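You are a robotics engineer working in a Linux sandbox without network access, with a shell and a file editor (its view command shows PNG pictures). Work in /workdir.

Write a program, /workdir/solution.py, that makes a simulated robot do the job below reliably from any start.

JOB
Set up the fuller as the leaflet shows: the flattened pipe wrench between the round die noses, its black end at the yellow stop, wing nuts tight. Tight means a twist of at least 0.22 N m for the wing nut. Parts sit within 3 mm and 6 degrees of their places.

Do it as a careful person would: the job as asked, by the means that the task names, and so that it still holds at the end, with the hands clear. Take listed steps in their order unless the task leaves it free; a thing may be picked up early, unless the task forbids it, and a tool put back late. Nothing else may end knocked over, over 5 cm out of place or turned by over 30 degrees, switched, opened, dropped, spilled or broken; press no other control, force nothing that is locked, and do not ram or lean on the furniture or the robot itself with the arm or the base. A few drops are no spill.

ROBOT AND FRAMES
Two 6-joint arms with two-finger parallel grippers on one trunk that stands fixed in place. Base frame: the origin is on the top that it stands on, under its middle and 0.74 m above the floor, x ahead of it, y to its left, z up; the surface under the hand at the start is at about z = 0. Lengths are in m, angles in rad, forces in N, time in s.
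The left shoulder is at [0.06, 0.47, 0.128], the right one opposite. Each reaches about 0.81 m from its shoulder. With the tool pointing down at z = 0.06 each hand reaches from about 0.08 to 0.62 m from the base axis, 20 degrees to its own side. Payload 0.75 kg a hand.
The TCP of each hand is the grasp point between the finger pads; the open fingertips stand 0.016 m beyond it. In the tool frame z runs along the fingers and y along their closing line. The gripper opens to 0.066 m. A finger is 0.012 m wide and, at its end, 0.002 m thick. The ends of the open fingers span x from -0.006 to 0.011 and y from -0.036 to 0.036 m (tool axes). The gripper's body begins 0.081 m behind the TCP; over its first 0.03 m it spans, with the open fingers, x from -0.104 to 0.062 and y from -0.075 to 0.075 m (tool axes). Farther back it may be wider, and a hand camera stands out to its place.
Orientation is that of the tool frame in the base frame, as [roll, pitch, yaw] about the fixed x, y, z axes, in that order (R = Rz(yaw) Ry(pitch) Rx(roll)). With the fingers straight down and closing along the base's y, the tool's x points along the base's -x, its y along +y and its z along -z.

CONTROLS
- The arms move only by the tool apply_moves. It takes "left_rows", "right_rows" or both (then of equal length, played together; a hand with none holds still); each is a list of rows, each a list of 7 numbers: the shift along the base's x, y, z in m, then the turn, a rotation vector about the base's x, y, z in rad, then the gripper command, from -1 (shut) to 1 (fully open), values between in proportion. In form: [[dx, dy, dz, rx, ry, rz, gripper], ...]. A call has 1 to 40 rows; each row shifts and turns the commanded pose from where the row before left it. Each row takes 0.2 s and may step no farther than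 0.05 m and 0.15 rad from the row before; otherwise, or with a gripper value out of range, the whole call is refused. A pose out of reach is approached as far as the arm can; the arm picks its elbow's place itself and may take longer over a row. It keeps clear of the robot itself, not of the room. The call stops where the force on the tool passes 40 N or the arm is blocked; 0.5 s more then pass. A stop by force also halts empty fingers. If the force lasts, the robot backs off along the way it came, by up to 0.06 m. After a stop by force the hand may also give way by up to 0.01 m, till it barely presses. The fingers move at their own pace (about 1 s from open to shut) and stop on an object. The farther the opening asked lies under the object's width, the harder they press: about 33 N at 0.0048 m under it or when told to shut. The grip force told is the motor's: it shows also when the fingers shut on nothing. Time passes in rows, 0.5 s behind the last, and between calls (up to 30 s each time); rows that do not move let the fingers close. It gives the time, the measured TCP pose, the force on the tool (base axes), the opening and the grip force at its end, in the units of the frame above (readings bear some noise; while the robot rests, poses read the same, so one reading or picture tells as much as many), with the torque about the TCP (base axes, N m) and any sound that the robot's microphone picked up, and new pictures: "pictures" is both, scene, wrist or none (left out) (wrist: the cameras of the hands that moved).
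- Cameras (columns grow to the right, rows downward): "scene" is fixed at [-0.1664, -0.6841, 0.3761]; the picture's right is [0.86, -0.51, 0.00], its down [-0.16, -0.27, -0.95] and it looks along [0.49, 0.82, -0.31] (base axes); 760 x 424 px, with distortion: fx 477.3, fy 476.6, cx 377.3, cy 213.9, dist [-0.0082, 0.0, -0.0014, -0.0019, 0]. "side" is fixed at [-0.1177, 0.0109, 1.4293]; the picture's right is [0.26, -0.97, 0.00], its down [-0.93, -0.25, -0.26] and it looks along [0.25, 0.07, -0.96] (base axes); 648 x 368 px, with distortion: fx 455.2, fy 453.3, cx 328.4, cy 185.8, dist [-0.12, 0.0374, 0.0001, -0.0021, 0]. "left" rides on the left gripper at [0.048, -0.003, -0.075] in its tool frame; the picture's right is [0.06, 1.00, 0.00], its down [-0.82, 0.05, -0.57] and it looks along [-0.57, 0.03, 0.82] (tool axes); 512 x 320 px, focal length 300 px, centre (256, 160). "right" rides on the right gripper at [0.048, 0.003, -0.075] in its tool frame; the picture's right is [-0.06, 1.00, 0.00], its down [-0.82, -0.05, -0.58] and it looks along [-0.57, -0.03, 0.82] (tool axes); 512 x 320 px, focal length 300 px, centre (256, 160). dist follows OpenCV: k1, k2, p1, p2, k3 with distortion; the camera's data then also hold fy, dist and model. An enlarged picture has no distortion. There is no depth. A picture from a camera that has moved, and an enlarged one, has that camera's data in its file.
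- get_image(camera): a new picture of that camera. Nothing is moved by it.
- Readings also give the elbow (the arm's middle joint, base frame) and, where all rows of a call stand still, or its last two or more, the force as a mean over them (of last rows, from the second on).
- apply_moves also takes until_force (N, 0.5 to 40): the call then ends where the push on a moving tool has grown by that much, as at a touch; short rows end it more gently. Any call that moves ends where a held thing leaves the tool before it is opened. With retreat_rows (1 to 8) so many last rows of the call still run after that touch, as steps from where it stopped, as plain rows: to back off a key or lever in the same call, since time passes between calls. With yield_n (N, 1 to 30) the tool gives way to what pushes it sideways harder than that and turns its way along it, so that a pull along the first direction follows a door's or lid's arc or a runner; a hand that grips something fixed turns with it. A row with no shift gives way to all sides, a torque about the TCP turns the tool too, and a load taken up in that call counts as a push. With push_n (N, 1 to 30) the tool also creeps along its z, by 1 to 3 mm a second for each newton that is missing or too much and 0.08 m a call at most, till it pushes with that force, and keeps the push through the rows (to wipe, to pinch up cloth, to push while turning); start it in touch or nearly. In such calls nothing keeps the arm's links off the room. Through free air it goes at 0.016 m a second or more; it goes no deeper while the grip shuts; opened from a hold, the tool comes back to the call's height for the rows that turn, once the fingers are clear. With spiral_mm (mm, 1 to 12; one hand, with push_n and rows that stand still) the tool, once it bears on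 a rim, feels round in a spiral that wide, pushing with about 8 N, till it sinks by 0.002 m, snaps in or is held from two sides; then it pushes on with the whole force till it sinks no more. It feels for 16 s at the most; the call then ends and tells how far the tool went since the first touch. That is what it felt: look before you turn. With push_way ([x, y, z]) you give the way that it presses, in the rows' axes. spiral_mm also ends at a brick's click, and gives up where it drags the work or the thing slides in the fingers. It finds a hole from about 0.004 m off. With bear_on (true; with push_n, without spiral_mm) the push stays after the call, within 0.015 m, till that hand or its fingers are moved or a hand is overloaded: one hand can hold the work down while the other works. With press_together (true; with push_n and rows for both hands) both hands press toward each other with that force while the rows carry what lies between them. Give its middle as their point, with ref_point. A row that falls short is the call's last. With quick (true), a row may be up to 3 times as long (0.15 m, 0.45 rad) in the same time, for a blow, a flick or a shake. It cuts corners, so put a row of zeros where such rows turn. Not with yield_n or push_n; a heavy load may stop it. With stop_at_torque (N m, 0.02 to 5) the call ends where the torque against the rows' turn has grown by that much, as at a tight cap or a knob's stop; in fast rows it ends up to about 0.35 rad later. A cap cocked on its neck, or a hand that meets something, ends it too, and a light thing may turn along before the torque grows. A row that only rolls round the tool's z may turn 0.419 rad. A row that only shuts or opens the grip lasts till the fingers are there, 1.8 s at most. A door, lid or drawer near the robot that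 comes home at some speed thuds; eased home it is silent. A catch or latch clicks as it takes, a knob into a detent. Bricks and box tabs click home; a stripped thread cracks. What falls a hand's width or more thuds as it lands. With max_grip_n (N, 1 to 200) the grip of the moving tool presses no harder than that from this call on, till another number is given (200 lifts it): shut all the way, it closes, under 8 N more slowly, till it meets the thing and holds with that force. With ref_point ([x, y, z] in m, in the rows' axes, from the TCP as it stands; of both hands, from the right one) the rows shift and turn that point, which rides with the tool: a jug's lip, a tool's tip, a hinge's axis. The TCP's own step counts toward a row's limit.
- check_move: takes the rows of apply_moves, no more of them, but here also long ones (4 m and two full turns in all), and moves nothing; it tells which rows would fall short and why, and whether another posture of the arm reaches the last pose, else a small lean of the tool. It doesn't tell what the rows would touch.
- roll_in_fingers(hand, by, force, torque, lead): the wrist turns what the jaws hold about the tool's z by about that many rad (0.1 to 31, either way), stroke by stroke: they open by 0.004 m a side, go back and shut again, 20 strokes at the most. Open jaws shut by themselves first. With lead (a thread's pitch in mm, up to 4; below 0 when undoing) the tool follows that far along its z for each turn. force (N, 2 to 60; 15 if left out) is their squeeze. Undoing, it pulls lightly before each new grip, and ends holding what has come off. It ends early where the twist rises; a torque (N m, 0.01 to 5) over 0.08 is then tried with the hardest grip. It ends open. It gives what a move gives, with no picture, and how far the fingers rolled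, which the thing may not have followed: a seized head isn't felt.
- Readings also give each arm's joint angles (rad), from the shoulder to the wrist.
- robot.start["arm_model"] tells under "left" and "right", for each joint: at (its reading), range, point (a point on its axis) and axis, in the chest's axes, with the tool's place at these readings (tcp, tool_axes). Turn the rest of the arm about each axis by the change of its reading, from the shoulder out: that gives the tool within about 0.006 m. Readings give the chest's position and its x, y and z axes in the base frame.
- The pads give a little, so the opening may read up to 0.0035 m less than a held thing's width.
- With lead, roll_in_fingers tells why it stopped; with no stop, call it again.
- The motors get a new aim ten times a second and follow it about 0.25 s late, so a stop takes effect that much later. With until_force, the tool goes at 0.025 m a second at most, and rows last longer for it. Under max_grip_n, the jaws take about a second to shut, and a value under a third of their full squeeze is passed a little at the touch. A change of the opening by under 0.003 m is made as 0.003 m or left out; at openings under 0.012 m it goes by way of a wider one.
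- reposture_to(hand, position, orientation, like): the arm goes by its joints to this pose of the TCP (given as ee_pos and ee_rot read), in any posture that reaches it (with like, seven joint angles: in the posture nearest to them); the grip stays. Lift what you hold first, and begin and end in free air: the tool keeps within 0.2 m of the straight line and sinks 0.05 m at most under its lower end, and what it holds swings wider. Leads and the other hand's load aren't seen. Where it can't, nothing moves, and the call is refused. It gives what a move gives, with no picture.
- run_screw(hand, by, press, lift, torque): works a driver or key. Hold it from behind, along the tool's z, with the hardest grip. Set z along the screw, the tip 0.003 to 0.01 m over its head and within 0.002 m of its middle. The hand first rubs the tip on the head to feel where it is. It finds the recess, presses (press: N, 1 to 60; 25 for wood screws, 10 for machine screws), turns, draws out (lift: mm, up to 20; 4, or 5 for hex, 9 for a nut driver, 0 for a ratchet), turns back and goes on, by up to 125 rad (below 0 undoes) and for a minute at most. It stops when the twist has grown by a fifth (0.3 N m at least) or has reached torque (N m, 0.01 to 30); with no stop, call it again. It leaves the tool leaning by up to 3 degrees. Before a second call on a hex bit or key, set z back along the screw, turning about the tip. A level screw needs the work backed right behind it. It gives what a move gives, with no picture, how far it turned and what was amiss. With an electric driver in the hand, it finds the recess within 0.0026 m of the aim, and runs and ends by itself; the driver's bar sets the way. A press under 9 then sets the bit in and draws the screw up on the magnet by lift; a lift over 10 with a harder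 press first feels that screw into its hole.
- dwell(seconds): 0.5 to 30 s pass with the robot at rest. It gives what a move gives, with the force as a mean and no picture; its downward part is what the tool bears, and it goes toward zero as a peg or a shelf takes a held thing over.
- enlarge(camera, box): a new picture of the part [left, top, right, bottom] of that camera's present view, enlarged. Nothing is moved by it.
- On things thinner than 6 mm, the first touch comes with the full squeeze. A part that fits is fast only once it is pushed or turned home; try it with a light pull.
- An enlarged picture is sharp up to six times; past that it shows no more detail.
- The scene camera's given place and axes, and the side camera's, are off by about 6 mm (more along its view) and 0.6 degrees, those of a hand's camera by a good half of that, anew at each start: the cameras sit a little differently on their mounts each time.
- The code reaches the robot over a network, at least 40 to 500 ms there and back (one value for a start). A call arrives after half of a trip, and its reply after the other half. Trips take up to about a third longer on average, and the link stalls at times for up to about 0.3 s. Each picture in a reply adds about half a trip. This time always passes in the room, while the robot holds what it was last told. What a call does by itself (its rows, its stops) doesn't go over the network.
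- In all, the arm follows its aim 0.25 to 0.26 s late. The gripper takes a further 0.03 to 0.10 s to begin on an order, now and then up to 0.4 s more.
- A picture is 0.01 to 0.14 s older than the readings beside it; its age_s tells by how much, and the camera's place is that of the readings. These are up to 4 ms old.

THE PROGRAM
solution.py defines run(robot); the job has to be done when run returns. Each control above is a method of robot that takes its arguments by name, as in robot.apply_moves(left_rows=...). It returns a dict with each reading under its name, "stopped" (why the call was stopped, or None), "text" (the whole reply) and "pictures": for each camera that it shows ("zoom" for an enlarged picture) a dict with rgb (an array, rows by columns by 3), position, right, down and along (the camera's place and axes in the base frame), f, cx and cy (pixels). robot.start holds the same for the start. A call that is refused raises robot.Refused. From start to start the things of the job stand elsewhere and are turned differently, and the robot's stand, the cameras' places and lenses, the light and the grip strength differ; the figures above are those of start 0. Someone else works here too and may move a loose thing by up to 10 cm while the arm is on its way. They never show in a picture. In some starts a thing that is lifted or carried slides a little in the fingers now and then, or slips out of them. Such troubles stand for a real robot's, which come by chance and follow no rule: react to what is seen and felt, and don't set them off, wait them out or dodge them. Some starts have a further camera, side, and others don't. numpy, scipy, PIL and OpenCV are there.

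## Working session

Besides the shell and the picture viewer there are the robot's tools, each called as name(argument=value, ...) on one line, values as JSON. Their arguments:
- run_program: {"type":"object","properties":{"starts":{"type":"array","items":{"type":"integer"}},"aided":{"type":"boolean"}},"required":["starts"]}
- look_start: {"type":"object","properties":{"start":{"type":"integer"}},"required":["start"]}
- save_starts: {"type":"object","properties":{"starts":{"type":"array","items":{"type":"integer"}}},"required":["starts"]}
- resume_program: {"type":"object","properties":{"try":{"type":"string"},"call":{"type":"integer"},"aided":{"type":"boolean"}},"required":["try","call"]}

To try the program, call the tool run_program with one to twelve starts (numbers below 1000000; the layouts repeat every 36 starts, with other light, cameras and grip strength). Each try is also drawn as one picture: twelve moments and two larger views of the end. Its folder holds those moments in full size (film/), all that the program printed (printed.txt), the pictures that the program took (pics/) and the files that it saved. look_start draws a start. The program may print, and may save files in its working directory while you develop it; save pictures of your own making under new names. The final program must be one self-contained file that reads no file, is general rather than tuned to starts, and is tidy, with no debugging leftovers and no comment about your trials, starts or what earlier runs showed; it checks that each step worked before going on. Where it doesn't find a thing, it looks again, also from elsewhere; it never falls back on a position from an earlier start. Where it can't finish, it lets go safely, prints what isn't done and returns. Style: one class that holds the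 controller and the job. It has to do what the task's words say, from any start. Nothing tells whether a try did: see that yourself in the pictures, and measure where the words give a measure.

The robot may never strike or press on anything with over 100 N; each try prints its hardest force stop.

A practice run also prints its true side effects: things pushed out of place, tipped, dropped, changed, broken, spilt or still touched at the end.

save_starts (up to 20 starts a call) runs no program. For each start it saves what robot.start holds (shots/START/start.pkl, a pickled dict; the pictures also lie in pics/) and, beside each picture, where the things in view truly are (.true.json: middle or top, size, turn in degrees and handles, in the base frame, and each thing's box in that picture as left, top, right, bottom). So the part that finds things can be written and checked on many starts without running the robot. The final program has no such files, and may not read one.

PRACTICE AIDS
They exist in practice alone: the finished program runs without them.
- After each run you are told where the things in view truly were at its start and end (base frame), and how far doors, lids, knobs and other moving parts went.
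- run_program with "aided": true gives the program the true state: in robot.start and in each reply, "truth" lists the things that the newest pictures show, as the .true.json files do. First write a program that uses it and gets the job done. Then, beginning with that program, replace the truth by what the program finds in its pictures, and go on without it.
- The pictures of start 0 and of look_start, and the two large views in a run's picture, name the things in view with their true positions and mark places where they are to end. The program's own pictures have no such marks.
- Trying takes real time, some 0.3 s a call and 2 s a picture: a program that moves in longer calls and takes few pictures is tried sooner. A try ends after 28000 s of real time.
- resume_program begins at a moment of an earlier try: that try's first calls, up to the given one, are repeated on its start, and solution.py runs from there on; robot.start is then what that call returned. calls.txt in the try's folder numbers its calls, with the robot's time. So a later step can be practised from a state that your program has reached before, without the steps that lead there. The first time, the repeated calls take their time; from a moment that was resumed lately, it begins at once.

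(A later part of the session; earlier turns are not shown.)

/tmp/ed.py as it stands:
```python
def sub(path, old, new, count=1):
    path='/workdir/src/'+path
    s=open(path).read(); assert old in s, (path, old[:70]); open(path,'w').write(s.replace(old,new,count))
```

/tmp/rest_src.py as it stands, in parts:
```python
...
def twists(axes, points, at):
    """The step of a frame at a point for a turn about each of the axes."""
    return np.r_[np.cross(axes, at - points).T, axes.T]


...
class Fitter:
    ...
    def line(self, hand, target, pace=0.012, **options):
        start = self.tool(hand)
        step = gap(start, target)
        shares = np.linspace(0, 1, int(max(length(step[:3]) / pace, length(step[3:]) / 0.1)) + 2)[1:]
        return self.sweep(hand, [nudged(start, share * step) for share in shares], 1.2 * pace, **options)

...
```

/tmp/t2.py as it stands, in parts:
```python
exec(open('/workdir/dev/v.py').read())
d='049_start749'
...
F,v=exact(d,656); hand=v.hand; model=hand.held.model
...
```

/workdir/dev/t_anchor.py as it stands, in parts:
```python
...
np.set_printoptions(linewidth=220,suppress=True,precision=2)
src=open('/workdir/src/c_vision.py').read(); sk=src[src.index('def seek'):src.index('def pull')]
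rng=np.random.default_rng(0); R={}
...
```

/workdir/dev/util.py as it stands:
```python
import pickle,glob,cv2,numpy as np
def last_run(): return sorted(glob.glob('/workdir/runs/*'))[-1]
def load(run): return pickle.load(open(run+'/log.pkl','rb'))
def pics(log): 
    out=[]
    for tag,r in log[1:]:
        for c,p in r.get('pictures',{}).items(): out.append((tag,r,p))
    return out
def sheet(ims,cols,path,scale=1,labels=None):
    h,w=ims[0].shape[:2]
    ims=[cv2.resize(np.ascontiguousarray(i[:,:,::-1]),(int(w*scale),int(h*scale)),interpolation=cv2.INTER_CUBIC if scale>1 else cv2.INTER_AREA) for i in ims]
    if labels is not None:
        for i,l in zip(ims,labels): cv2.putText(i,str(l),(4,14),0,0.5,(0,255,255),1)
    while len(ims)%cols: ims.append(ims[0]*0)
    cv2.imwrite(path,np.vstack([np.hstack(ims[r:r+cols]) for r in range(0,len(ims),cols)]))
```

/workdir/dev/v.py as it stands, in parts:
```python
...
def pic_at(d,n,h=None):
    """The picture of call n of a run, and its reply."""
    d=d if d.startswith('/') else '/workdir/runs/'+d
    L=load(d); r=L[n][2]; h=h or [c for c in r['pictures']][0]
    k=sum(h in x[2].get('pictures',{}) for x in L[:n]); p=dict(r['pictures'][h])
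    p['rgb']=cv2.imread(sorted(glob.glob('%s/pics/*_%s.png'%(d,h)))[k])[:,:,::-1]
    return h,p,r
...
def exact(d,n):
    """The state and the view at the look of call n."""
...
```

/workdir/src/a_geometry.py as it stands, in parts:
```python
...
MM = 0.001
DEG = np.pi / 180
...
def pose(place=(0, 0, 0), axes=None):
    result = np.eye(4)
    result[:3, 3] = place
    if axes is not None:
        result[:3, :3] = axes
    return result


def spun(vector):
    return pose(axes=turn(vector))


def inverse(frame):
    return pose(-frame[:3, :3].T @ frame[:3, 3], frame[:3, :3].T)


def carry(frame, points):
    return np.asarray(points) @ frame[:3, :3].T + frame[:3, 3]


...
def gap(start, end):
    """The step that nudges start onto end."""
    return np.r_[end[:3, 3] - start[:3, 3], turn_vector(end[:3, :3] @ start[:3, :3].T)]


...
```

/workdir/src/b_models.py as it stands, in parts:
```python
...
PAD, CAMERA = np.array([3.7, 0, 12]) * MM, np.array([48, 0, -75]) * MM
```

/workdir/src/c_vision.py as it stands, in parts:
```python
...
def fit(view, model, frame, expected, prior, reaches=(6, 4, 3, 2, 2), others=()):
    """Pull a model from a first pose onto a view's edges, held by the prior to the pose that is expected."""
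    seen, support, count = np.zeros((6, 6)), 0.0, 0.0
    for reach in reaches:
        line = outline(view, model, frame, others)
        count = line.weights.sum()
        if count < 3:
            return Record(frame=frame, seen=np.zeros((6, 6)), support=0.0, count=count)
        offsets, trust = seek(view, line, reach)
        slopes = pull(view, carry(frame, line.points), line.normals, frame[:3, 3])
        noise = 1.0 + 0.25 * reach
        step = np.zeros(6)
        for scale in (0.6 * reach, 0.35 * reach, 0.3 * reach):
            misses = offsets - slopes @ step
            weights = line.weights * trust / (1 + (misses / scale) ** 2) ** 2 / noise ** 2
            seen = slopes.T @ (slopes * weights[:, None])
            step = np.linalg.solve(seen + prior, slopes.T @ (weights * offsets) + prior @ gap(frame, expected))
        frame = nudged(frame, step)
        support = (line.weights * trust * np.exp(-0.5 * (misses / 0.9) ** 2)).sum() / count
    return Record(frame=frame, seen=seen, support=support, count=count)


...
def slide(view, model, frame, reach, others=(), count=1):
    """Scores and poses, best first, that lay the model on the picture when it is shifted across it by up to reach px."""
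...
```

View /tmp/s.jpg

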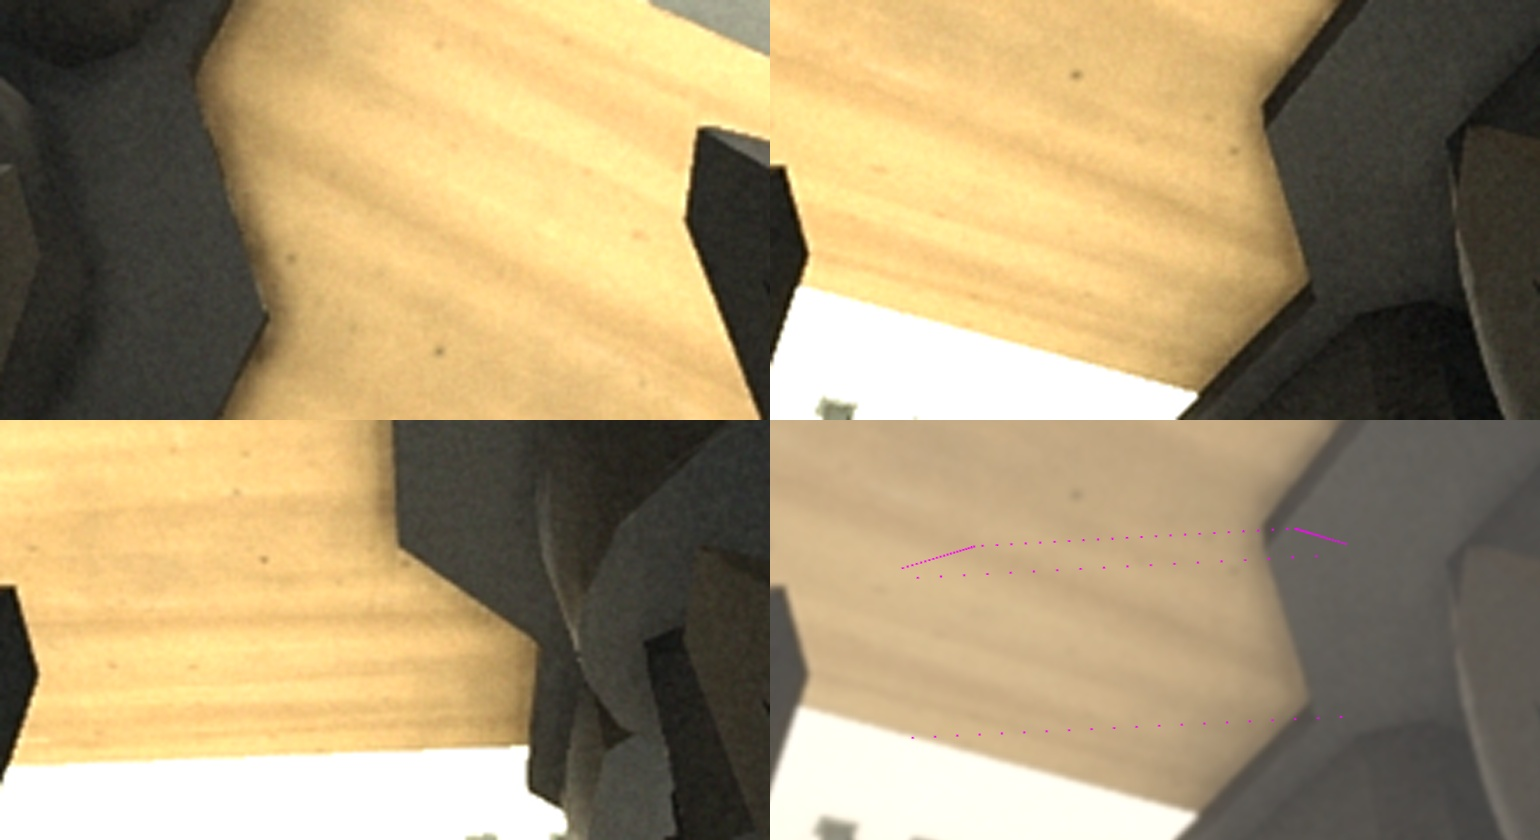

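```bash
cd /workdir; python3 - <<'E'
s=open('dev/v.py').read()
s=s.replace("sorted(glob.glob('%s/pics/*_%s.png'%(d,h)))","sorted(glob.glob('%s/pics/*_%s.png'%(d,h)),key=lambda f:int(f.split('/')[-1].split('_')[0]))")
open('dev/v.py','w').write(s)
E
python3 /tmp/t2.py
```

```text
656 stayed 0.54 68.3
   0 0.54 68.3 36.6 [-0.1  0.  -0.5 -1.6 -2.5  3.2]
   6 0.55 71.8 39.2 [ 3.6  0.  -0.1 -1.7 52.2  2.5]
   -6 0.54 68.3 36.6 [-0.1  0.  -0.5 -1.6 -2.5  3.2]
   13 0.41 81.0 32.9 [ 16.2   0.1  -1.3  -1.6 224.9   2.2]
   -13 0.76 69.6 52.9 [ -12.7    0.    -6.1   -2.2 -221.     3.8]
   22 0.45 84.0 37.7 [ 19.3   0.   -2.1  -1.6 264.    2.7]
   -22 0.37 74.2 27.1 [ -13.5    0.    -5.5   -1.4 -267.9    2. ]
660 stayed 0.61 68.3
   0 0.6 68.3 40.9 [-0.1  0.  -0.5 -1.3 -3.2  2.5]
   6 0.6 68.3 40.8 [-0.1  0.  -0.5 -1.3 -3.2  2.6]
   -6 0.6 68.3 40.8 [-0.1  0.  -0.5 -1.3 -3.2  2.5]
   13 0.44 79.3 35.2 [ 13.8   0.   -0.8  -1.4 192.3   2.6]
   -13 0.68 71.5 48.3 [ -16.6    0.    -0.4   -1.5 -240.9    2.6]
   22 0.28 82.5 22.9 [ 16.7   0.    5.3  -1.  299.7   2.3]
   -22 0.68 71.5 48.3 [ -16.6    0.    -0.4   -1.5 -240.9    2.6]
665 stayed 0.49 68.3
   0 0.48 68.3 32.8 [-0.   0.  -0.5 -1.5 -3.2  2.6]
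   6 0.34 70.6 24.2 [ 3.2  0.  -0.2 -1.5 44.4  2.9]
   -6 0.48 68.3 33.0 [-0.   0.  -0.5 -1.5 -3.2  2.6]
   13 0.35 77.5 27.5 [ 12.5   0.   -0.5  -1.2 175.9   2.2]
   -13 0.63 71.8 45.3 [ -17.8   -0.    -1.4   -0.5 -266.3    1.6]
   22 0.2 88.1 17.8 [ 20.4   0.    7.   -1.5 379.8   1.9]
   -22 0.63 71.8 45.2 [ -17.8   -0.    -1.4   -0.5 -266.4    1.7]
```

View /tmp/s.jpg

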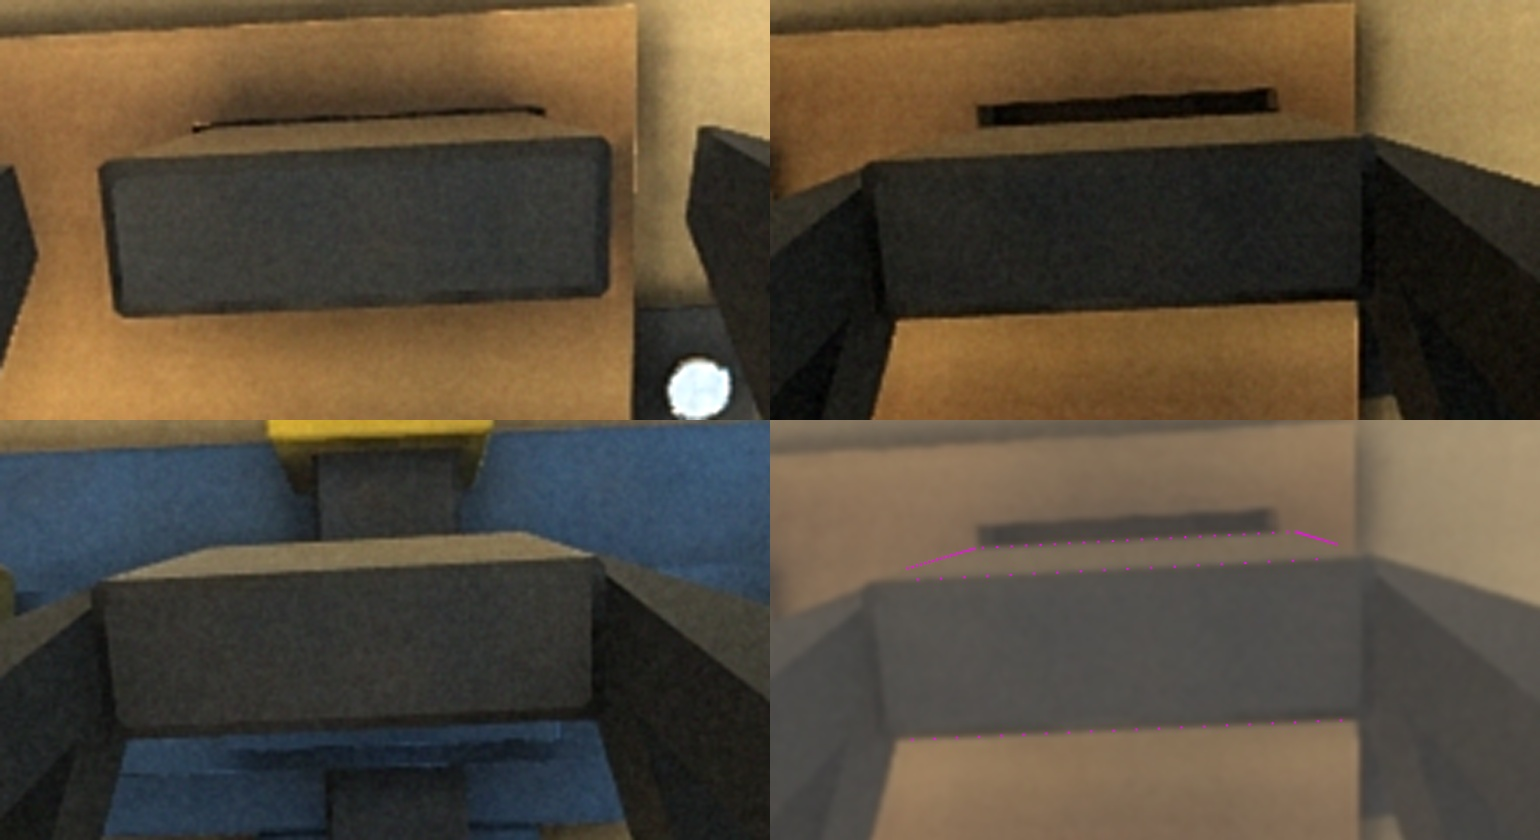

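```bash
cd /workdir; cat src/i_plan.py | sed -n 1,166p; nproc; ls -d runs/04[4-9]_* | wc -l
```

```text
    # ------------------------------------------------------------ choosing hands, grasps and places to pass things on

    def strain(self, hand, frame):
        """How awkward a pose is for an arm; endless where it is out of reach."""
        if length(carry(frame, hand.arm.wrist) - hand.arm.points[1]) > 0.63:
            return np.inf
        joints = self.joints_for(hand, frame)
        spare = np.minimum(joints - hand.arm.limits[:, 0], hand.arm.limits[:, 1] - joints)
        inward = length(backed(frame, 0.05)[:3, 3] - hand.arm.points[1] * (1, 1, 0.27))
        if (spare < (0.012, 0.05, 0.05, 0.05, 0.05, 0.05)).any() or joints[2] < 0.42 or inward < 0.155:
            return np.inf
        near_limits = (np.maximum(1 - spare / (0.05, 0.3, 0.25, 0.4, 0.3, 0.4), 0) ** 2).sum() + (max(0.205 - inward, 0) / 0.015) ** 2
        return (max(0.9 - joints[2], 0) / 0.35) ** 2 + near_limits + 0.02 * joints[5] ** 2

    def burden(self, hand, tool, load):
        """How hard it is on the shoulder to lift something heavy at this place; endless where it is too weak."""
        points = forward(hand.arm, self.joints_for(hand, tool))[2]
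        lever = np.linalg.norm((np.vstack([points[2], points[4], load]) - points[1])[:, :2], axis=1).sum()
        return (max(lever - 1.36, 0) / 0.04) ** 2 if lever < 1.48 else np.inf

    def hold(self, hand, kind, grasp, frame, rise, obstacles, lean=0, aside=0):
        """The best way for a hand to have a grasp on a part at a pose: its cost, the pose among the alike ones, the opening.
        A hand that leans sideways, or stands aside (1 or -1) as far as it can, tips or drags the part into its grasp as it closes."""
        grip = grasp.frame @ pose(PAD) @ spun(X * lean * DEG) @ pose(Y * aside * ((OPEN - grasp.width) / 2 - 4.5 * MM) - PAD)
        tips = np.vstack([finger_points(FINGER[0], side, grasp.width + 0.01) for side in BOTH])
        options, floor, rise_across = [], max(lowest(kind.model, frame), 0), abs(np.sin(lean * DEG)) * grasp.width
        for alike in kind.alike:
            tool = raised(frame @ alike @ grip, rise_across / 2)
            tilt, glance = np.arccos(np.clip([-tool[2, 2], -tool[2, :3] @ hand.mount[:3, 2]], -1, 1)) / DEG
            lift = max(floor + 2 * MM - carry(tool, tips)[:, 2].min(), 0)
            if tilt < 82 and lift < 4 * MM and not (kind.heavy and rise_across > 6 * MM):
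                tool = raised(tool, lift)
                cost = 0.5 * (tilt / 30) ** 2 + (max(glance - 50, 0) / 15) ** 2 + abs(lean) / 4 + 2 * abs(aside) + lift / (2 * MM)
                cost += self.strain(hand, tool) / 2 + sum(8 for other in self.shunned if length(gap(tool, other) * (1, 1, 1, 0.1, 0.1, 0.1)) < 0.015)
                if cost < np.inf:
                    cost += self.strain(hand, raised(tool, rise)) / 2 + (self.burden(hand, tool, frame[:3, 3]) if kind.heavy else 0)
                options.append((cost, frame @ alike, tool, lift))
        best, wary = Record(cost=np.inf), self.mishaps[hand.name, grasp.width, kind.paint] ** 2
        for cost, place, tool, lift in sorted(options, key=lambda option: option[0]):
            for extra in (OPEN,) if aside else (0.03, 0.018, 0.01):
                least = cost + wary + 15 * max(0.03 - extra, 0)
                if least < best.cost:
                    opening = min(grasp.width + extra, OPEN)
                    room = clearance(tool, opening, obstacles, shut=grasp.width)
                    total = least + (max(0.012 - room, 0) / 0.006) ** 2
                    if room > 2.5 * MM and total < best.cost:
                        best = Record(cost=total, frame=place, grip=inverse(place) @ tool, opening=opening, lean=lean, lift=lift)
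        return best

    def holds(self, kind, frame, rise, obstacles, *slant):
        """For each hand and grasp that can have a part at a pose, how it does so; the best first."""
        found = [(hand, grasp, self.hold(hand, kind, grasp, frame, rise, obstacles, *slant)) for hand in self.hands for grasp in kind.grasps]
        return sorted((one for one in found if one[2].cost < np.inf), key=lambda one: one[2].cost)

    def admits(self, hand, hold, margin=0.0):
        """Whether the robot's own controller lets the hand get to a hold and up from it, were it nearer to the shoulder by the margin."""
        tool = hold.frame @ hold.grip
        tool = nudged(tool, margin * unit(hand.arm.points[1, :2] - backed(tool, 0.08)[:2, 3]))
        frames = [backed(tool, back * MM) for back in (70, 45, 30, 20, 12, 6, 0)] + [raised(tool, up * MM) for up in (14, 28)]
        way = [self.nearest_joints(hand, frame) for frame in frames]
        return self.allowed(hand, [self.lifted(hand, joints, 0.2, 0.55) for joints in (hand.joints, way[0])] + way)

    def pickings(self, part, obstacles):
        """The holds that pick a part up; slanting ones too if the others are awkward. Near a shoulder the controller has a say."""
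        starts, slants = [], [(0, 0)] + [(sign * lean, sign * aside) for lean, aside in SLANTS for sign in BOTH]
        for margin, spin in itertools.product((5 * MM, 0), (0, 7.5, 3.75, 11.25) if part.kind.turns > 2 else (0,)):
            for lean, aside in slants if not starts else ():
                if all(start.cost > 2 + abs(lean) / 4 + 2 * abs(aside) for _, _, start in starts):
                    holds = self.holds(part.kind, part.frame @ spun(Z * spin * DEG), 0.025, obstacles, lean, aside)
                    starts += [(hand, grasp, start) for hand, grasp, start in holds[:12 if lean or aside else None]
                               if length(part.frame[:2, 3] - hand.arm.points[1, :2]) > 0.25 or self.admits(hand, start, margin)]
        return starts

    def legs(self, kind, starts, spot, obstacles):
        """The ways to bring a part from one of the starting holds to a spot on the table, best first."""
        found = [Record(hand=hand, grasp=grasp, start=start, end=self.hold(hand, kind, grasp, spot, 0.025, obstacles), goal=None, manner="carry")
                 for hand, grasp, start in starts]
        for leg in found:
            leg.cost = leg.start.cost + leg.end.cost + leg.grasp.cost
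        return sorted((leg for leg in found if leg.cost < np.inf), key=lambda leg: leg.cost)

    def free_spots(self, kind, lying, hands, obstacles):
        """Poses on the bare table for a part in this stance, the handiest for the hands first."""
        wrench = self.kinds["wrench"]
        nearest = cKDTree(np.vstack([obstacles[obstacles[:, 2] < 0.2, :2], carry(self.base.frame @ wrench.goals[0], wrench.model.skin)[:, :2]]))
        spots = []
        for yaw in np.arange(0, 2 * np.pi / (kind.turns if lying[2, 2] > 0.9 else 1) - 1e-6, 30 * DEG):
            frame = spun(Z * yaw) @ lying
            places = np.array(list(itertools.product(np.arange(0.08, 0.46, 0.025), np.arange(-0.4, 0.41, 0.025))))
            points = carry(frame, kind.model.skin[::len(kind.model.skin) // 40 + 1])[:, :2]
            room = nearest.query(places[:, None] + points)[0].min(axis=1)
            costs = (np.maximum(0.06 - room, 0) / 0.025) ** 2
            for hand, comfortable in hands:
                ahead, inward = ((places - hand.arm.points[1, :2]) * (1, -hand.side)).T
                radius, behind = np.hypot(ahead, inward), inward * np.cos(WAIST_LIMIT) - ahead * np.sin(WAIST_LIMIT)
                costs += ((np.maximum([radius - comfortable, 0.3 - radius, behind + 0.53 - comfortable], 0) / 0.03) ** 2).sum(axis=0)
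            spots += [(cost, nudged(frame, place)) for cost, place, free in zip(costs, places, room) if free > 0.022]
        chosen = []
        for _, frame in sorted(spots, key=lambda spot: spot[0]):
            if all(length(gap(frame, other) * (1, 1, 1, 0.1, 0.1, 0.1)) > 0.03 for other in chosen):
                chosen.append(frame)
                yield frame

    def plan(self, part, starts, goal, direct):
        """The legs from one of the starting holds that take a part to its goal (if direct), or to a spot on the table on the way."""
        kind, obstacles = part.kind, self.obstacles(part)
        ends = self.holds(kind, self.base.frame @ goal, kind.entry + 0.012, obstacles)
        for _, grasp, end in ends:
            end.cost = 2 * end.cost + grasp.fitting
        legs = [Record(hand=hand, grasp=grasp, start=start, end=end, cost=start.cost + end.cost + grasp.cost, goal=goal, manner="carry")
                for hand, grasp, start in starts for other, same, end in ends if direct and other is hand and same is grasp]
        for lying in kind.stances:
            best = min((leg.cost for leg in legs), default=np.inf)
            if best < DETOUR_COST and (lying is not kind.stances[0] or lying[2, 2] < 0.9):
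                break
            for giver, taker in itertools.product(self.hands, repeat=2):
                firsts = [start for start in starts if start[0] is giver]
                lasts = [end for end in ends if end[0] is taker]
                if firsts and lasts:
                    spots = self.free_spots(kind, lying, [(giver, 0.54), (taker, 0.51)], obstacles)
                    legs += self.relays(kind, firsts, lasts, spots, obstacles, min((leg.cost for leg in legs), default=np.inf))
        return legs

    def relays(self, kind, firsts, lasts, spots, obstacles, best):
        """Legs from one of the first holds to a spot, best if one of the last holds goes on from it. Stops where none would beat the best."""
        least, legs = RELAY_COST + sum(min(hold.cost for _, _, hold in holds) for holds in (firsts, lasts)), []
        for index, spot in enumerate(itertools.islice(spots, 60)):
            if best < least + 0.15 * index:
                break
            onward = self.legs(kind, lasts, spot, obstacles)
            for leg in self.legs(kind, firsts, spot, obstacles)[:3] if onward or index < 8 and best > DETOUR_COST else ():
                leg.cost += RELAY_COST + (onward[0].cost if onward else DETOUR_COST)
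                legs.append(leg)
                best = min(best, leg.cost)
        return legs

    def tows(self, part):
        """Legs that slide a part that is hard to pick up over the table, to where it is easier."""
        towed, obstacles = part.kind.towed, self.obstacles(part)
        starts, low = self.holds(towed, part.frame, 0.025, obstacles), cKDTree(obstacles[obstacles[:, 2] < 0.03, :2])
        for angle, distance in itertools.product(np.arange(0, 360, 30) * DEG, (0.05, 0.09)):
            way = [nudged(part.frame, turn(Z * angle) @ X * share * distance) for share in np.linspace(0, 1, 7)]
            room = [low.query(carry(frame, part.model.skin)[:, :2])[0].min() for frame in way]
            for _, _, onward in self.holds(part.kind, way[-1], 0.025, obstacles)[:1] if min(room) >= min(room[0], 0.015) else ():
                for leg in self.legs(towed, starts, way[-1], obstacles)[:4]:
                    leg.cost, leg.manner = leg.cost + TOW_COST + onward.cost, "tow"
                    yield leg

    def rescues(self, part, stuck):
        """Legs that take a part by any pinch that fits and leave it on a free spot, as upright as may be.
        Unless it is stuck where it is, it has to end more upright than it was."""
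        spare, obstacles, best = part.kind.spare, self.obstacles(part), np.inf
        starts = self.holds(spare, part.frame, 0.025, obstacles)[:200 // len(spare.alike) + 10]
        for lying, hand in itertools.product(sorted(spare.stances, key=lambda lying: -lying[2, 2]), self.hands):
            firsts, extra = [start for start in starts if start[0] is hand], RESCUE_COST + 8 * (1 - lying[2, 2])
            if firsts and extra + firsts[0][2].cost < best and (stuck or lying[2, 2] > part.frame[2, 2] + 0.5):
                for spot in itertools.islice(self.free_spots(spare, lying, [(hand, 0.48)], obstacles), 24):
                    for leg in self.legs(spare, firsts, spot, obstacles)[:1]:
                        leg.cost, leg.manner = leg.cost + extra, "rescue"
                        best = min(best, leg.cost)
                        yield leg

    def possible(self, leg):
        self.make_room(leg.hand)
        return self.admits(leg.hand, leg.start) and self.admits(leg.hand, leg.end)
2
28
```

```bash
cd /workdir; cp -r src /tmp/src_bak11; python3 - <<'E'
exec(open('/tmp/ed.py').read())
sub('c_vision.py','''            return Record(frame=frame, seen=np.zeros((6, 6)), support=0.0, count=count)
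''','''            return Record(frame=frame, seen=np.zeros((6, 6)), support=0.0, line=line, hits=0 * line.weights)
''')
sub('c_vision.py','''    seen, support, count = np.zeros((6, 6)), 0.0, 0.0
    for reach in reaches:
''','''    for reach in reaches:
''')
sub('c_vision.py','''        support = (line.weights * trust * np.exp(-0.5 * (misses / 0.9) ** 2)).sum() / count
    return Record(frame=frame, seen=seen, support=support, count=count)
''','''    hits = line.weights * trust * np.exp(-0.5 * (misses / 0.9) ** 2) / count
    return Record(frame=frame, seen=seen, support=hits.sum(), line=line, hits=hits)


def novelty(found, rival):
    """The part of a fit's support that comes from edges on which a rival fit does not lie."""
    between = found.line.pixels[:, None] - rival.line.pixels
    shared = (abs((between * rival.line.normals).sum(axis=2)) < 1.2) & (np.linalg.norm(between, axis=2) < 6)
    return found.hits[~shared.any(axis=1)].sum()
''')
E
grep -n "\.count" src/*.py
cat > /tmp/t3.py <<'E'
exec(open('/workdir/dev/v.py').read())
np.set_printoptions(precision=0,suppress=True)
import re
for d in sys.argv[1:]:
  d=d.split('/')[-1]
  for l in open('/workdir/runs/%s/trace.txt'%d):
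    if '  held' in l and 'SLID' in l:
      n=int(l.split()[0])
      try: F,v=exact(d,n)
      except Exception as e: print(d,n,'ERR',e); continue
      hand=v.hand; model=hand.held.model
      expected, tool, others = F.tool(hand)@hand.grasp, F.tool(hand), F.others()
      freedoms = np.c_[np.r_[tool[:3, :3], np.zeros((3, 3))], twists(tool[:3, :3].T, carry(tool, PAD), expected[:3, 3])]
      firm, loose = (np.linalg.inv(freedoms @ np.diag(np.r_[shift, 0.4 * MM, shift, hand.roll_play * DEG, angle, 0.7 * DEG] ** 2) @ freedoms.T) for shift, angle in ((0.7 * MM, 0.7 * DEG), (4 * MM, 10 * DEG)))
      pivoted = [tool @ pose(PAD) @ spun(Y * angle * DEG) @ pose(-PAD) @ hand.grasp for angle in (6, -6, 13, -13, 22, -22, 35, -35)]
      s=fit(v,model,expected,expected,firm,(5,3,2,2),others)
      starts=[expected,*pivoted]+[f for _,f in slide(v,model,expected,30,others,2)]
      m=max((fit(v,model,st,expected,loose,(12,8,5,3,2,2),others) for st in starts),key=lambda o:o.support)
      print(d[4:],n,hand.held.name,'%.2f %.2f nov %.2f rev %.2f'%(s.support,m.support,novelty(m,s),novelty(s,m)),gap(inverse(tool)@expected,inverse(tool)@m.frame)*1e3,flush=True)
E
time (python3 /tmp/t3.py runs/049_* > /tmp/o1.txt & python3 /tmp/t3.py runs/046_* > /tmp/o2.txt; wait); cat /tmp/o1.txt /tmp/o2.txt | sed 's/start//; s/  */ /g'
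```

```text
720 47 short die 0.07 0.31 nov 0.31 rev 0.07 [ 1. 0. 2. -1. -116. 2.]
720 80 short die 0.30 0.58 nov 0.15 rev 0.13 [ -2. 0. 5. -13. -208. 1.]
720 105 short die 0.11 0.47 nov 0.42 rev 0.06 [-3. -0. 2. 2. 28. -2.]
720 109 short die 0.33 0.44 nov 0.42 rev 0.32 [ 3. -0. 5. 0. 135. 1.]
720 235 wrench 0.28 0.71 nov 0.45 rev 0.03 [ -2. -0. 6. -1. -15. 5.]
720 262 sleeve 0.13 0.44 nov 0.34 rev 0.05 [ -2. 0. -1. -2. -11. -0.]
720 431 guide 0.15 0.52 nov 0.44 rev 0.08 [ 0. -0. 4. 1. -2. 5.]
720 813 long die 0.34 0.66 nov 0.36 rev 0.07 [-5. 0. 5. 1. 3. -1.]
737 223 sleeve 0.30 0.56 nov 0.40 rev 0.14 [ 0. -0. 2. -1. -29. -0.]
737 331 wing nut 0.54 0.63 nov 0.23 rev 0.13 [ -1. 0. -2. 1. -44. 2.]
737 462 wing nut 0.34 0.43 nov 0.02 rev 0.02 [ 2. 0. -4. -1. 1. 1.]
740 144 wrench 0.58 0.74 nov 0.20 rev 0.07 [ -1. 0. -1. 0. -53. 1.]
740 148 wrench 0.59 0.76 nov 0.15 rev 0.03 [ 0. -0. -1. -0. -54. 1.]
740 228 sleeve 0.21 0.61 nov 0.56 rev 0.14 [ 0. 0. -1. 2. 31. 1.]
740 232 sleeve 0.37 0.47 nov 0.17 rev 0.05 [-0. -0. 2. -0. 19. -0.]
743 50 short die 0.48 0.62 nov 0.37 rev 0.25 [ -1. 0. 1. -2. -48. 4.]
743 54 short die 0.58 0.76 nov 0.42 rev 0.20 [ 1. -0. 1. -0. 54. 1.]
746 404 sleeve 0.35 0.47 nov 0.34 rev 0.28 [ -3. -0. -1. -0. -66. -0.]
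748 49 short die 0.44 0.69 nov 0.29 rev 0.05 [ -1. 0. 2. -2. -29. 2.]
748 210 sleeve 0.17 0.66 nov 0.54 rev 0.06 [-1. -0. -2. 2. -2. 0.]
748 256 sleeve 0.19 0.45 nov 0.33 rev 0.08 [ 2. -0. 2. 3. -5. -0.]
748 660 long die 0.49 0.83 nov 0.00 rev 0.09 [ -4. 0. -2. 1. -60. -2.]
748 669 long die 0.63 0.72 nov 0.36 rev 0.00 [ 4. -0. 1. -0. 61. 0.]
749 656 long die 0.54 0.76 nov 0.00 rev 0.12 [ -13. 0. -6. -2. -221. 4.]
749 682 long die 0.60 0.69 nov 0.00 rev 0.00 [ 0. -0. -0. 0. 1. 0.]
751 411 sleeve 0.34 0.43 nov 0.19 rev 0.05 [ -4. -0. 2. -2. -53. -1.]
751 817 long die 0.50 0.71 nov 0.19 rev 0.12 [ -17. -0. -1. -1. -243. 2.]
751 822 long die 0.76 0.85 nov 0.05 rev 0.19 [ 12. -0. -0. -1. 175. 2.]
752 49 short die 0.47 0.64 nov 0.12 rev 0.04 [ -1. -0. 1. 3. -20. -2.]
752 58 short die 0.54 0.69 nov 0.23 rev 0.09 [ 1. -0. 0. 0. 35. 1.]
752 566 long die 0.49 0.77 nov 0.00 rev 0.08 [ -14. 0. -7. -3. -235. 5.]
752 963 long die 0.05 0.78 nov 0.78 rev 0.05 [-7. 0. -6. 16. 77. 1.]
753 48 short die 0.42 0.63 nov 0.21 rev 0.03 [ -2. 0. 1. -0. -22. -1.]
753 274 sleeve 0.51 0.60 nov 0.18 rev 0.16 [ 1. 0. -2. 1. 0. 1.]
753 278 sleeve 0.38 0.47 nov 0.24 rev 0.12 [ -3. 0. 2. 1. -25. 0.]
753 691 long die 0.49 0.77 nov 0.00 rev 0.07 [ -14. 0. -7. -2. -241. 3.]
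753 797 long die 0.28 0.55 nov 0.28 rev 0.02 [ 7. 0. 2. -10. 100. 1.]
754 52 short die 0.26 0.52 nov 0.40 rev 0.12 [ 2. 0. 4. -1. 111. 1.]
754 54 short die 0.40 0.56 nov 0.14 rev 0.05 [ -2. 0. -1. -1. -112. 1.]
754 182 wrench 0.48 0.74 nov 0.34 rev 0.11 [ -2. 0. 4. 1. -36. -5.]
754 684 long die 0.30 0.68 nov 0.48 rev 0.03 [ 2. -0. 6. 0. 53. -0.]
755 138 short die 0.45 0.58 nov 0.14 rev 0.02 [ -2. -0. 1. 8. -67. 2.]
755 142 short die 0.15 0.56 nov 0.45 rev 0.06 [ 0. -0. 3. 6. 6. -1.]
755 800 long die 0.47 0.73 nov 0.20 rev 0.11 [ -17. -0. -1. -0. -252. 0.]
755 805 long die 0.54 0.67 nov 0.19 rev 0.08 [-3. 0. 5. 0. -8. -0.]
755 857 long die 0.63 0.77 nov 0.08 rev 0.14 [ 3. 0. -4. -0. 21. -0.]
360 49 short die 0.36 0.52 nov 0.18 rev 0.09 [ -2. 0. 2. 1. -23. -1.]
360 325 sleeve 0.46 0.56 nov 0.17 rev 0.02 [ -3. -0. 1. -1. -37. -1.]
360 670 long die 0.19 0.46 nov 0.29 rev 0.03 [ -7. 0. 3. -1. -80. -0.]
360 675 long die 0.41 0.50 nov 0.02 rev 0.01 [ 3. -0. 7. -0. 108. 0.]
360 688 long die 0.36 0.46 nov 0.25 rev 0.09 [ 8. -0. -1. 1. 135. -1.]
360 693 long die 0.61 0.70 nov 0.00 rev 0.00 [ 5. 0. 2. 0. 93. 0.]
360 703 long die 0.28 0.43 nov 0.37 rev 0.15 [ 25. -1. 8. 4. 483. 4.]
360 1035 long die 0.25 0.47 nov 0.24 rev 0.03 [ -5. 1. 11. 32. 137. -1.]
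360 1039 long die 0.38 0.54 nov 0.17 rev 0.04 [-2. -0. 4. -6. 50. 1.]
360 1162 wrench 0.18 0.46 nov 0.33 rev 0.09 [ -7. 0. 12. -3. -261. 5.]
360 1263 wrench 0.13 0.56 nov 0.44 rev 0.04 [ 2. -0. 11. 6. 211. 0.]
360 1267 wrench 0.06 0.48 nov 0.44 rev 0.04 [ 6. 0. 10. -13. 117. -2.]
360 1291 wrench 0.20 0.54 nov 0.49 rev 0.11 [ -3. 0. -9. 2. -536. -4.]
368 66 short die 0.58 0.69 nov 0.24 rev 0.13 [ -3. 0. 2. 1. -18. -2.]
368 70 short die 0.53 0.64 nov 0.37 rev 0.25 [ -1. -0. -1. -0. -68. 0.]
368 603 wing nut 0.42 0.50 nov 0.03 rev 0.02 [ -1. -0. 1. 16. -10. -21.]
368 721 long die 0.57 0.84 nov 0.00 rev 0.12 [-1. -0. 1. 0. -2. 0.]
370 51 short die 0.47 0.71 nov 0.39 rev 0.13 [ 2. -0. 1. -1. 67. 2.]
370 55 short die 0.39 0.63 nov 0.24 rev 0.02 [ -2. 0. 0. 1. -74. -1.]
370 91 stock rest 0.40 0.53 nov 0.07 rev 0.02 [ -2. -0. 2. 1. -22. -1.]
370 359 sleeve 0.21 0.39 nov 0.22 rev 0.03 [ 1. -0. 2. 1. -14. -0.]
370 599 wing nut 0.45 0.55 nov 0.04 rev 0.05 [ 1. 0. -3. -1. -2. 2.]
370 603 wing nut 0.54 0.67 nov 0.14 rev 0.02 [ -2. -0. 3. -0. -10. -0.]
370 731 long die 0.54 0.78 nov 0.24 rev 0.03 [ -3. -0. 3. 4. -35. -3.]
370 735 long die 0.68 0.76 nov 0.00 rev 0.00 [ -1. -0. 1. 1. -13. 2.]
374 413 wing nut 0.25 0.43 nov 0.16 rev 0.03 [ 2. 0. 0. -1. 32. 3.]
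375 47 short die 0.65 0.73 nov 0.03 rev 0.00 [-1. -0. 2. -0. -4. 1.]
375 51 short die 0.61 0.69 nov 0.26 rev 0.23 [ 4. -0. 1. 0. 167. -0.]
375 54 short die 0.62 0.77 nov 0.00 rev 0.04 [ -1. -0. 0. -0. -39. 1.]
375 180 sleeve 0.12 0.56 nov 0.48 rev 0.05 [ -2. -0. -1. 2. -12. 0.]
377 50 short die 0.48 0.63 nov 0.10 rev 0.03 [-1. -0. 3. 0. -5. 1.]
377 225 sleeve 0.41 0.63 nov 0.25 rev 0.17 [ 0. -0. -1. -5. -37. -2.]
377 268 sleeve 0.42 0.50 nov 0.11 rev 0.06 [ 0. 0. -2. 0. -1. -0.]
380 54 short die 0.31 0.58 nov 0.27 rev 0.03 [ -0. 0. 3. -0. -19. 1.]
380 130 wrench 0.49 0.57 nov 0.19 rev 0.11 [ -0. 0. -2. -0. -62. -1.]
381 588 sleeve 0.39 0.50 nov 0.28 rev 0.16 [-0. -0. 2. 1. 25. 0.]
382 76 short die 0.41 0.58 nov 0.21 rev 0.05 [ -2. 0. 1. -5. -53. 1.]
382 188 wrench 0.56 0.64 nov 0.06 rev 0.01 [ 1. -0. -1. -1. 24. -3.]
382 263 sleeve 0.33 0.42 nov 0.19 rev 0.10 [ 1. 0. 1. -2. -8. -0.]
382 544 wing nut 0.54 0.62 nov 0.05 rev 0.00 [ -1. -0. 0. 2. -53. -3.]
382 569 wing nut 0.20 0.61 nov 0.49 rev 0.11 [-1. -0. -2. -1. 32. 2.]
382 574 wing nut 0.19 0.52 nov 0.41 rev 0.09 [ 1. 0. 3. 1. -122. 3.]
382 730 long die 0.49 0.64 nov 0.16 rev 0.16 [ -16. -0. -0. 1. -215. -2.]
382 735 long die 0.65 0.78 nov 0.05 rev 0.15 [ 12. 0. 0. -0. 184. 0.]
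384 47 short die 0.04 0.31 nov 0.31 rev 0.04 [ 3. 0. 4. -0. -121. 2.]
384 51 short die 0.19 0.37 nov 0.21 rev 0.02 [ 5. 0. -2. -2. 158. 4.]
384 55 short die 0.21 0.35 nov 0.17 rev 0.02 [ 8. 0. -5. -0. 239. -0.]
384 76 short die 0.12 0.23 nov 0.23 rev 0.12 [ -6. -0. 4. 1. -167. -1.]
384 78 short die 0.12 0.26 nov 0.26 rev 0.12 [ 7. 0. -3. 0. 151. 0.]
384 819 long die 0.48 0.81 nov 0.00 rev 0.07 [ -5. 0. -2. -1. -75. 3.]
384 824 long die 0.39 0.73 nov 0.43 rev 0.05 [ 2. -0. 4. 1. 56. -2.]
385 50 short die 0.27 0.56 nov 0.33 rev 0.05 [ 1. -0. 2. 2. -11. -6.]
385 232 sleeve 0.43 0.58 nov 0.23 rev 0.07 [ -0. 0. 2. -2. -10. -0.]
385 600 long die 0.28 0.47 nov 0.23 rev 0.03 [ 1. 0. 4. -1. 20. 3.]
385 639 long die 0.34 0.71 nov 0.38 rev 0.06 [ 2. -0. 3. 8. 33. -0.]
real	0m20.400s
user	0m36.335s
sys	0m0.304s
```

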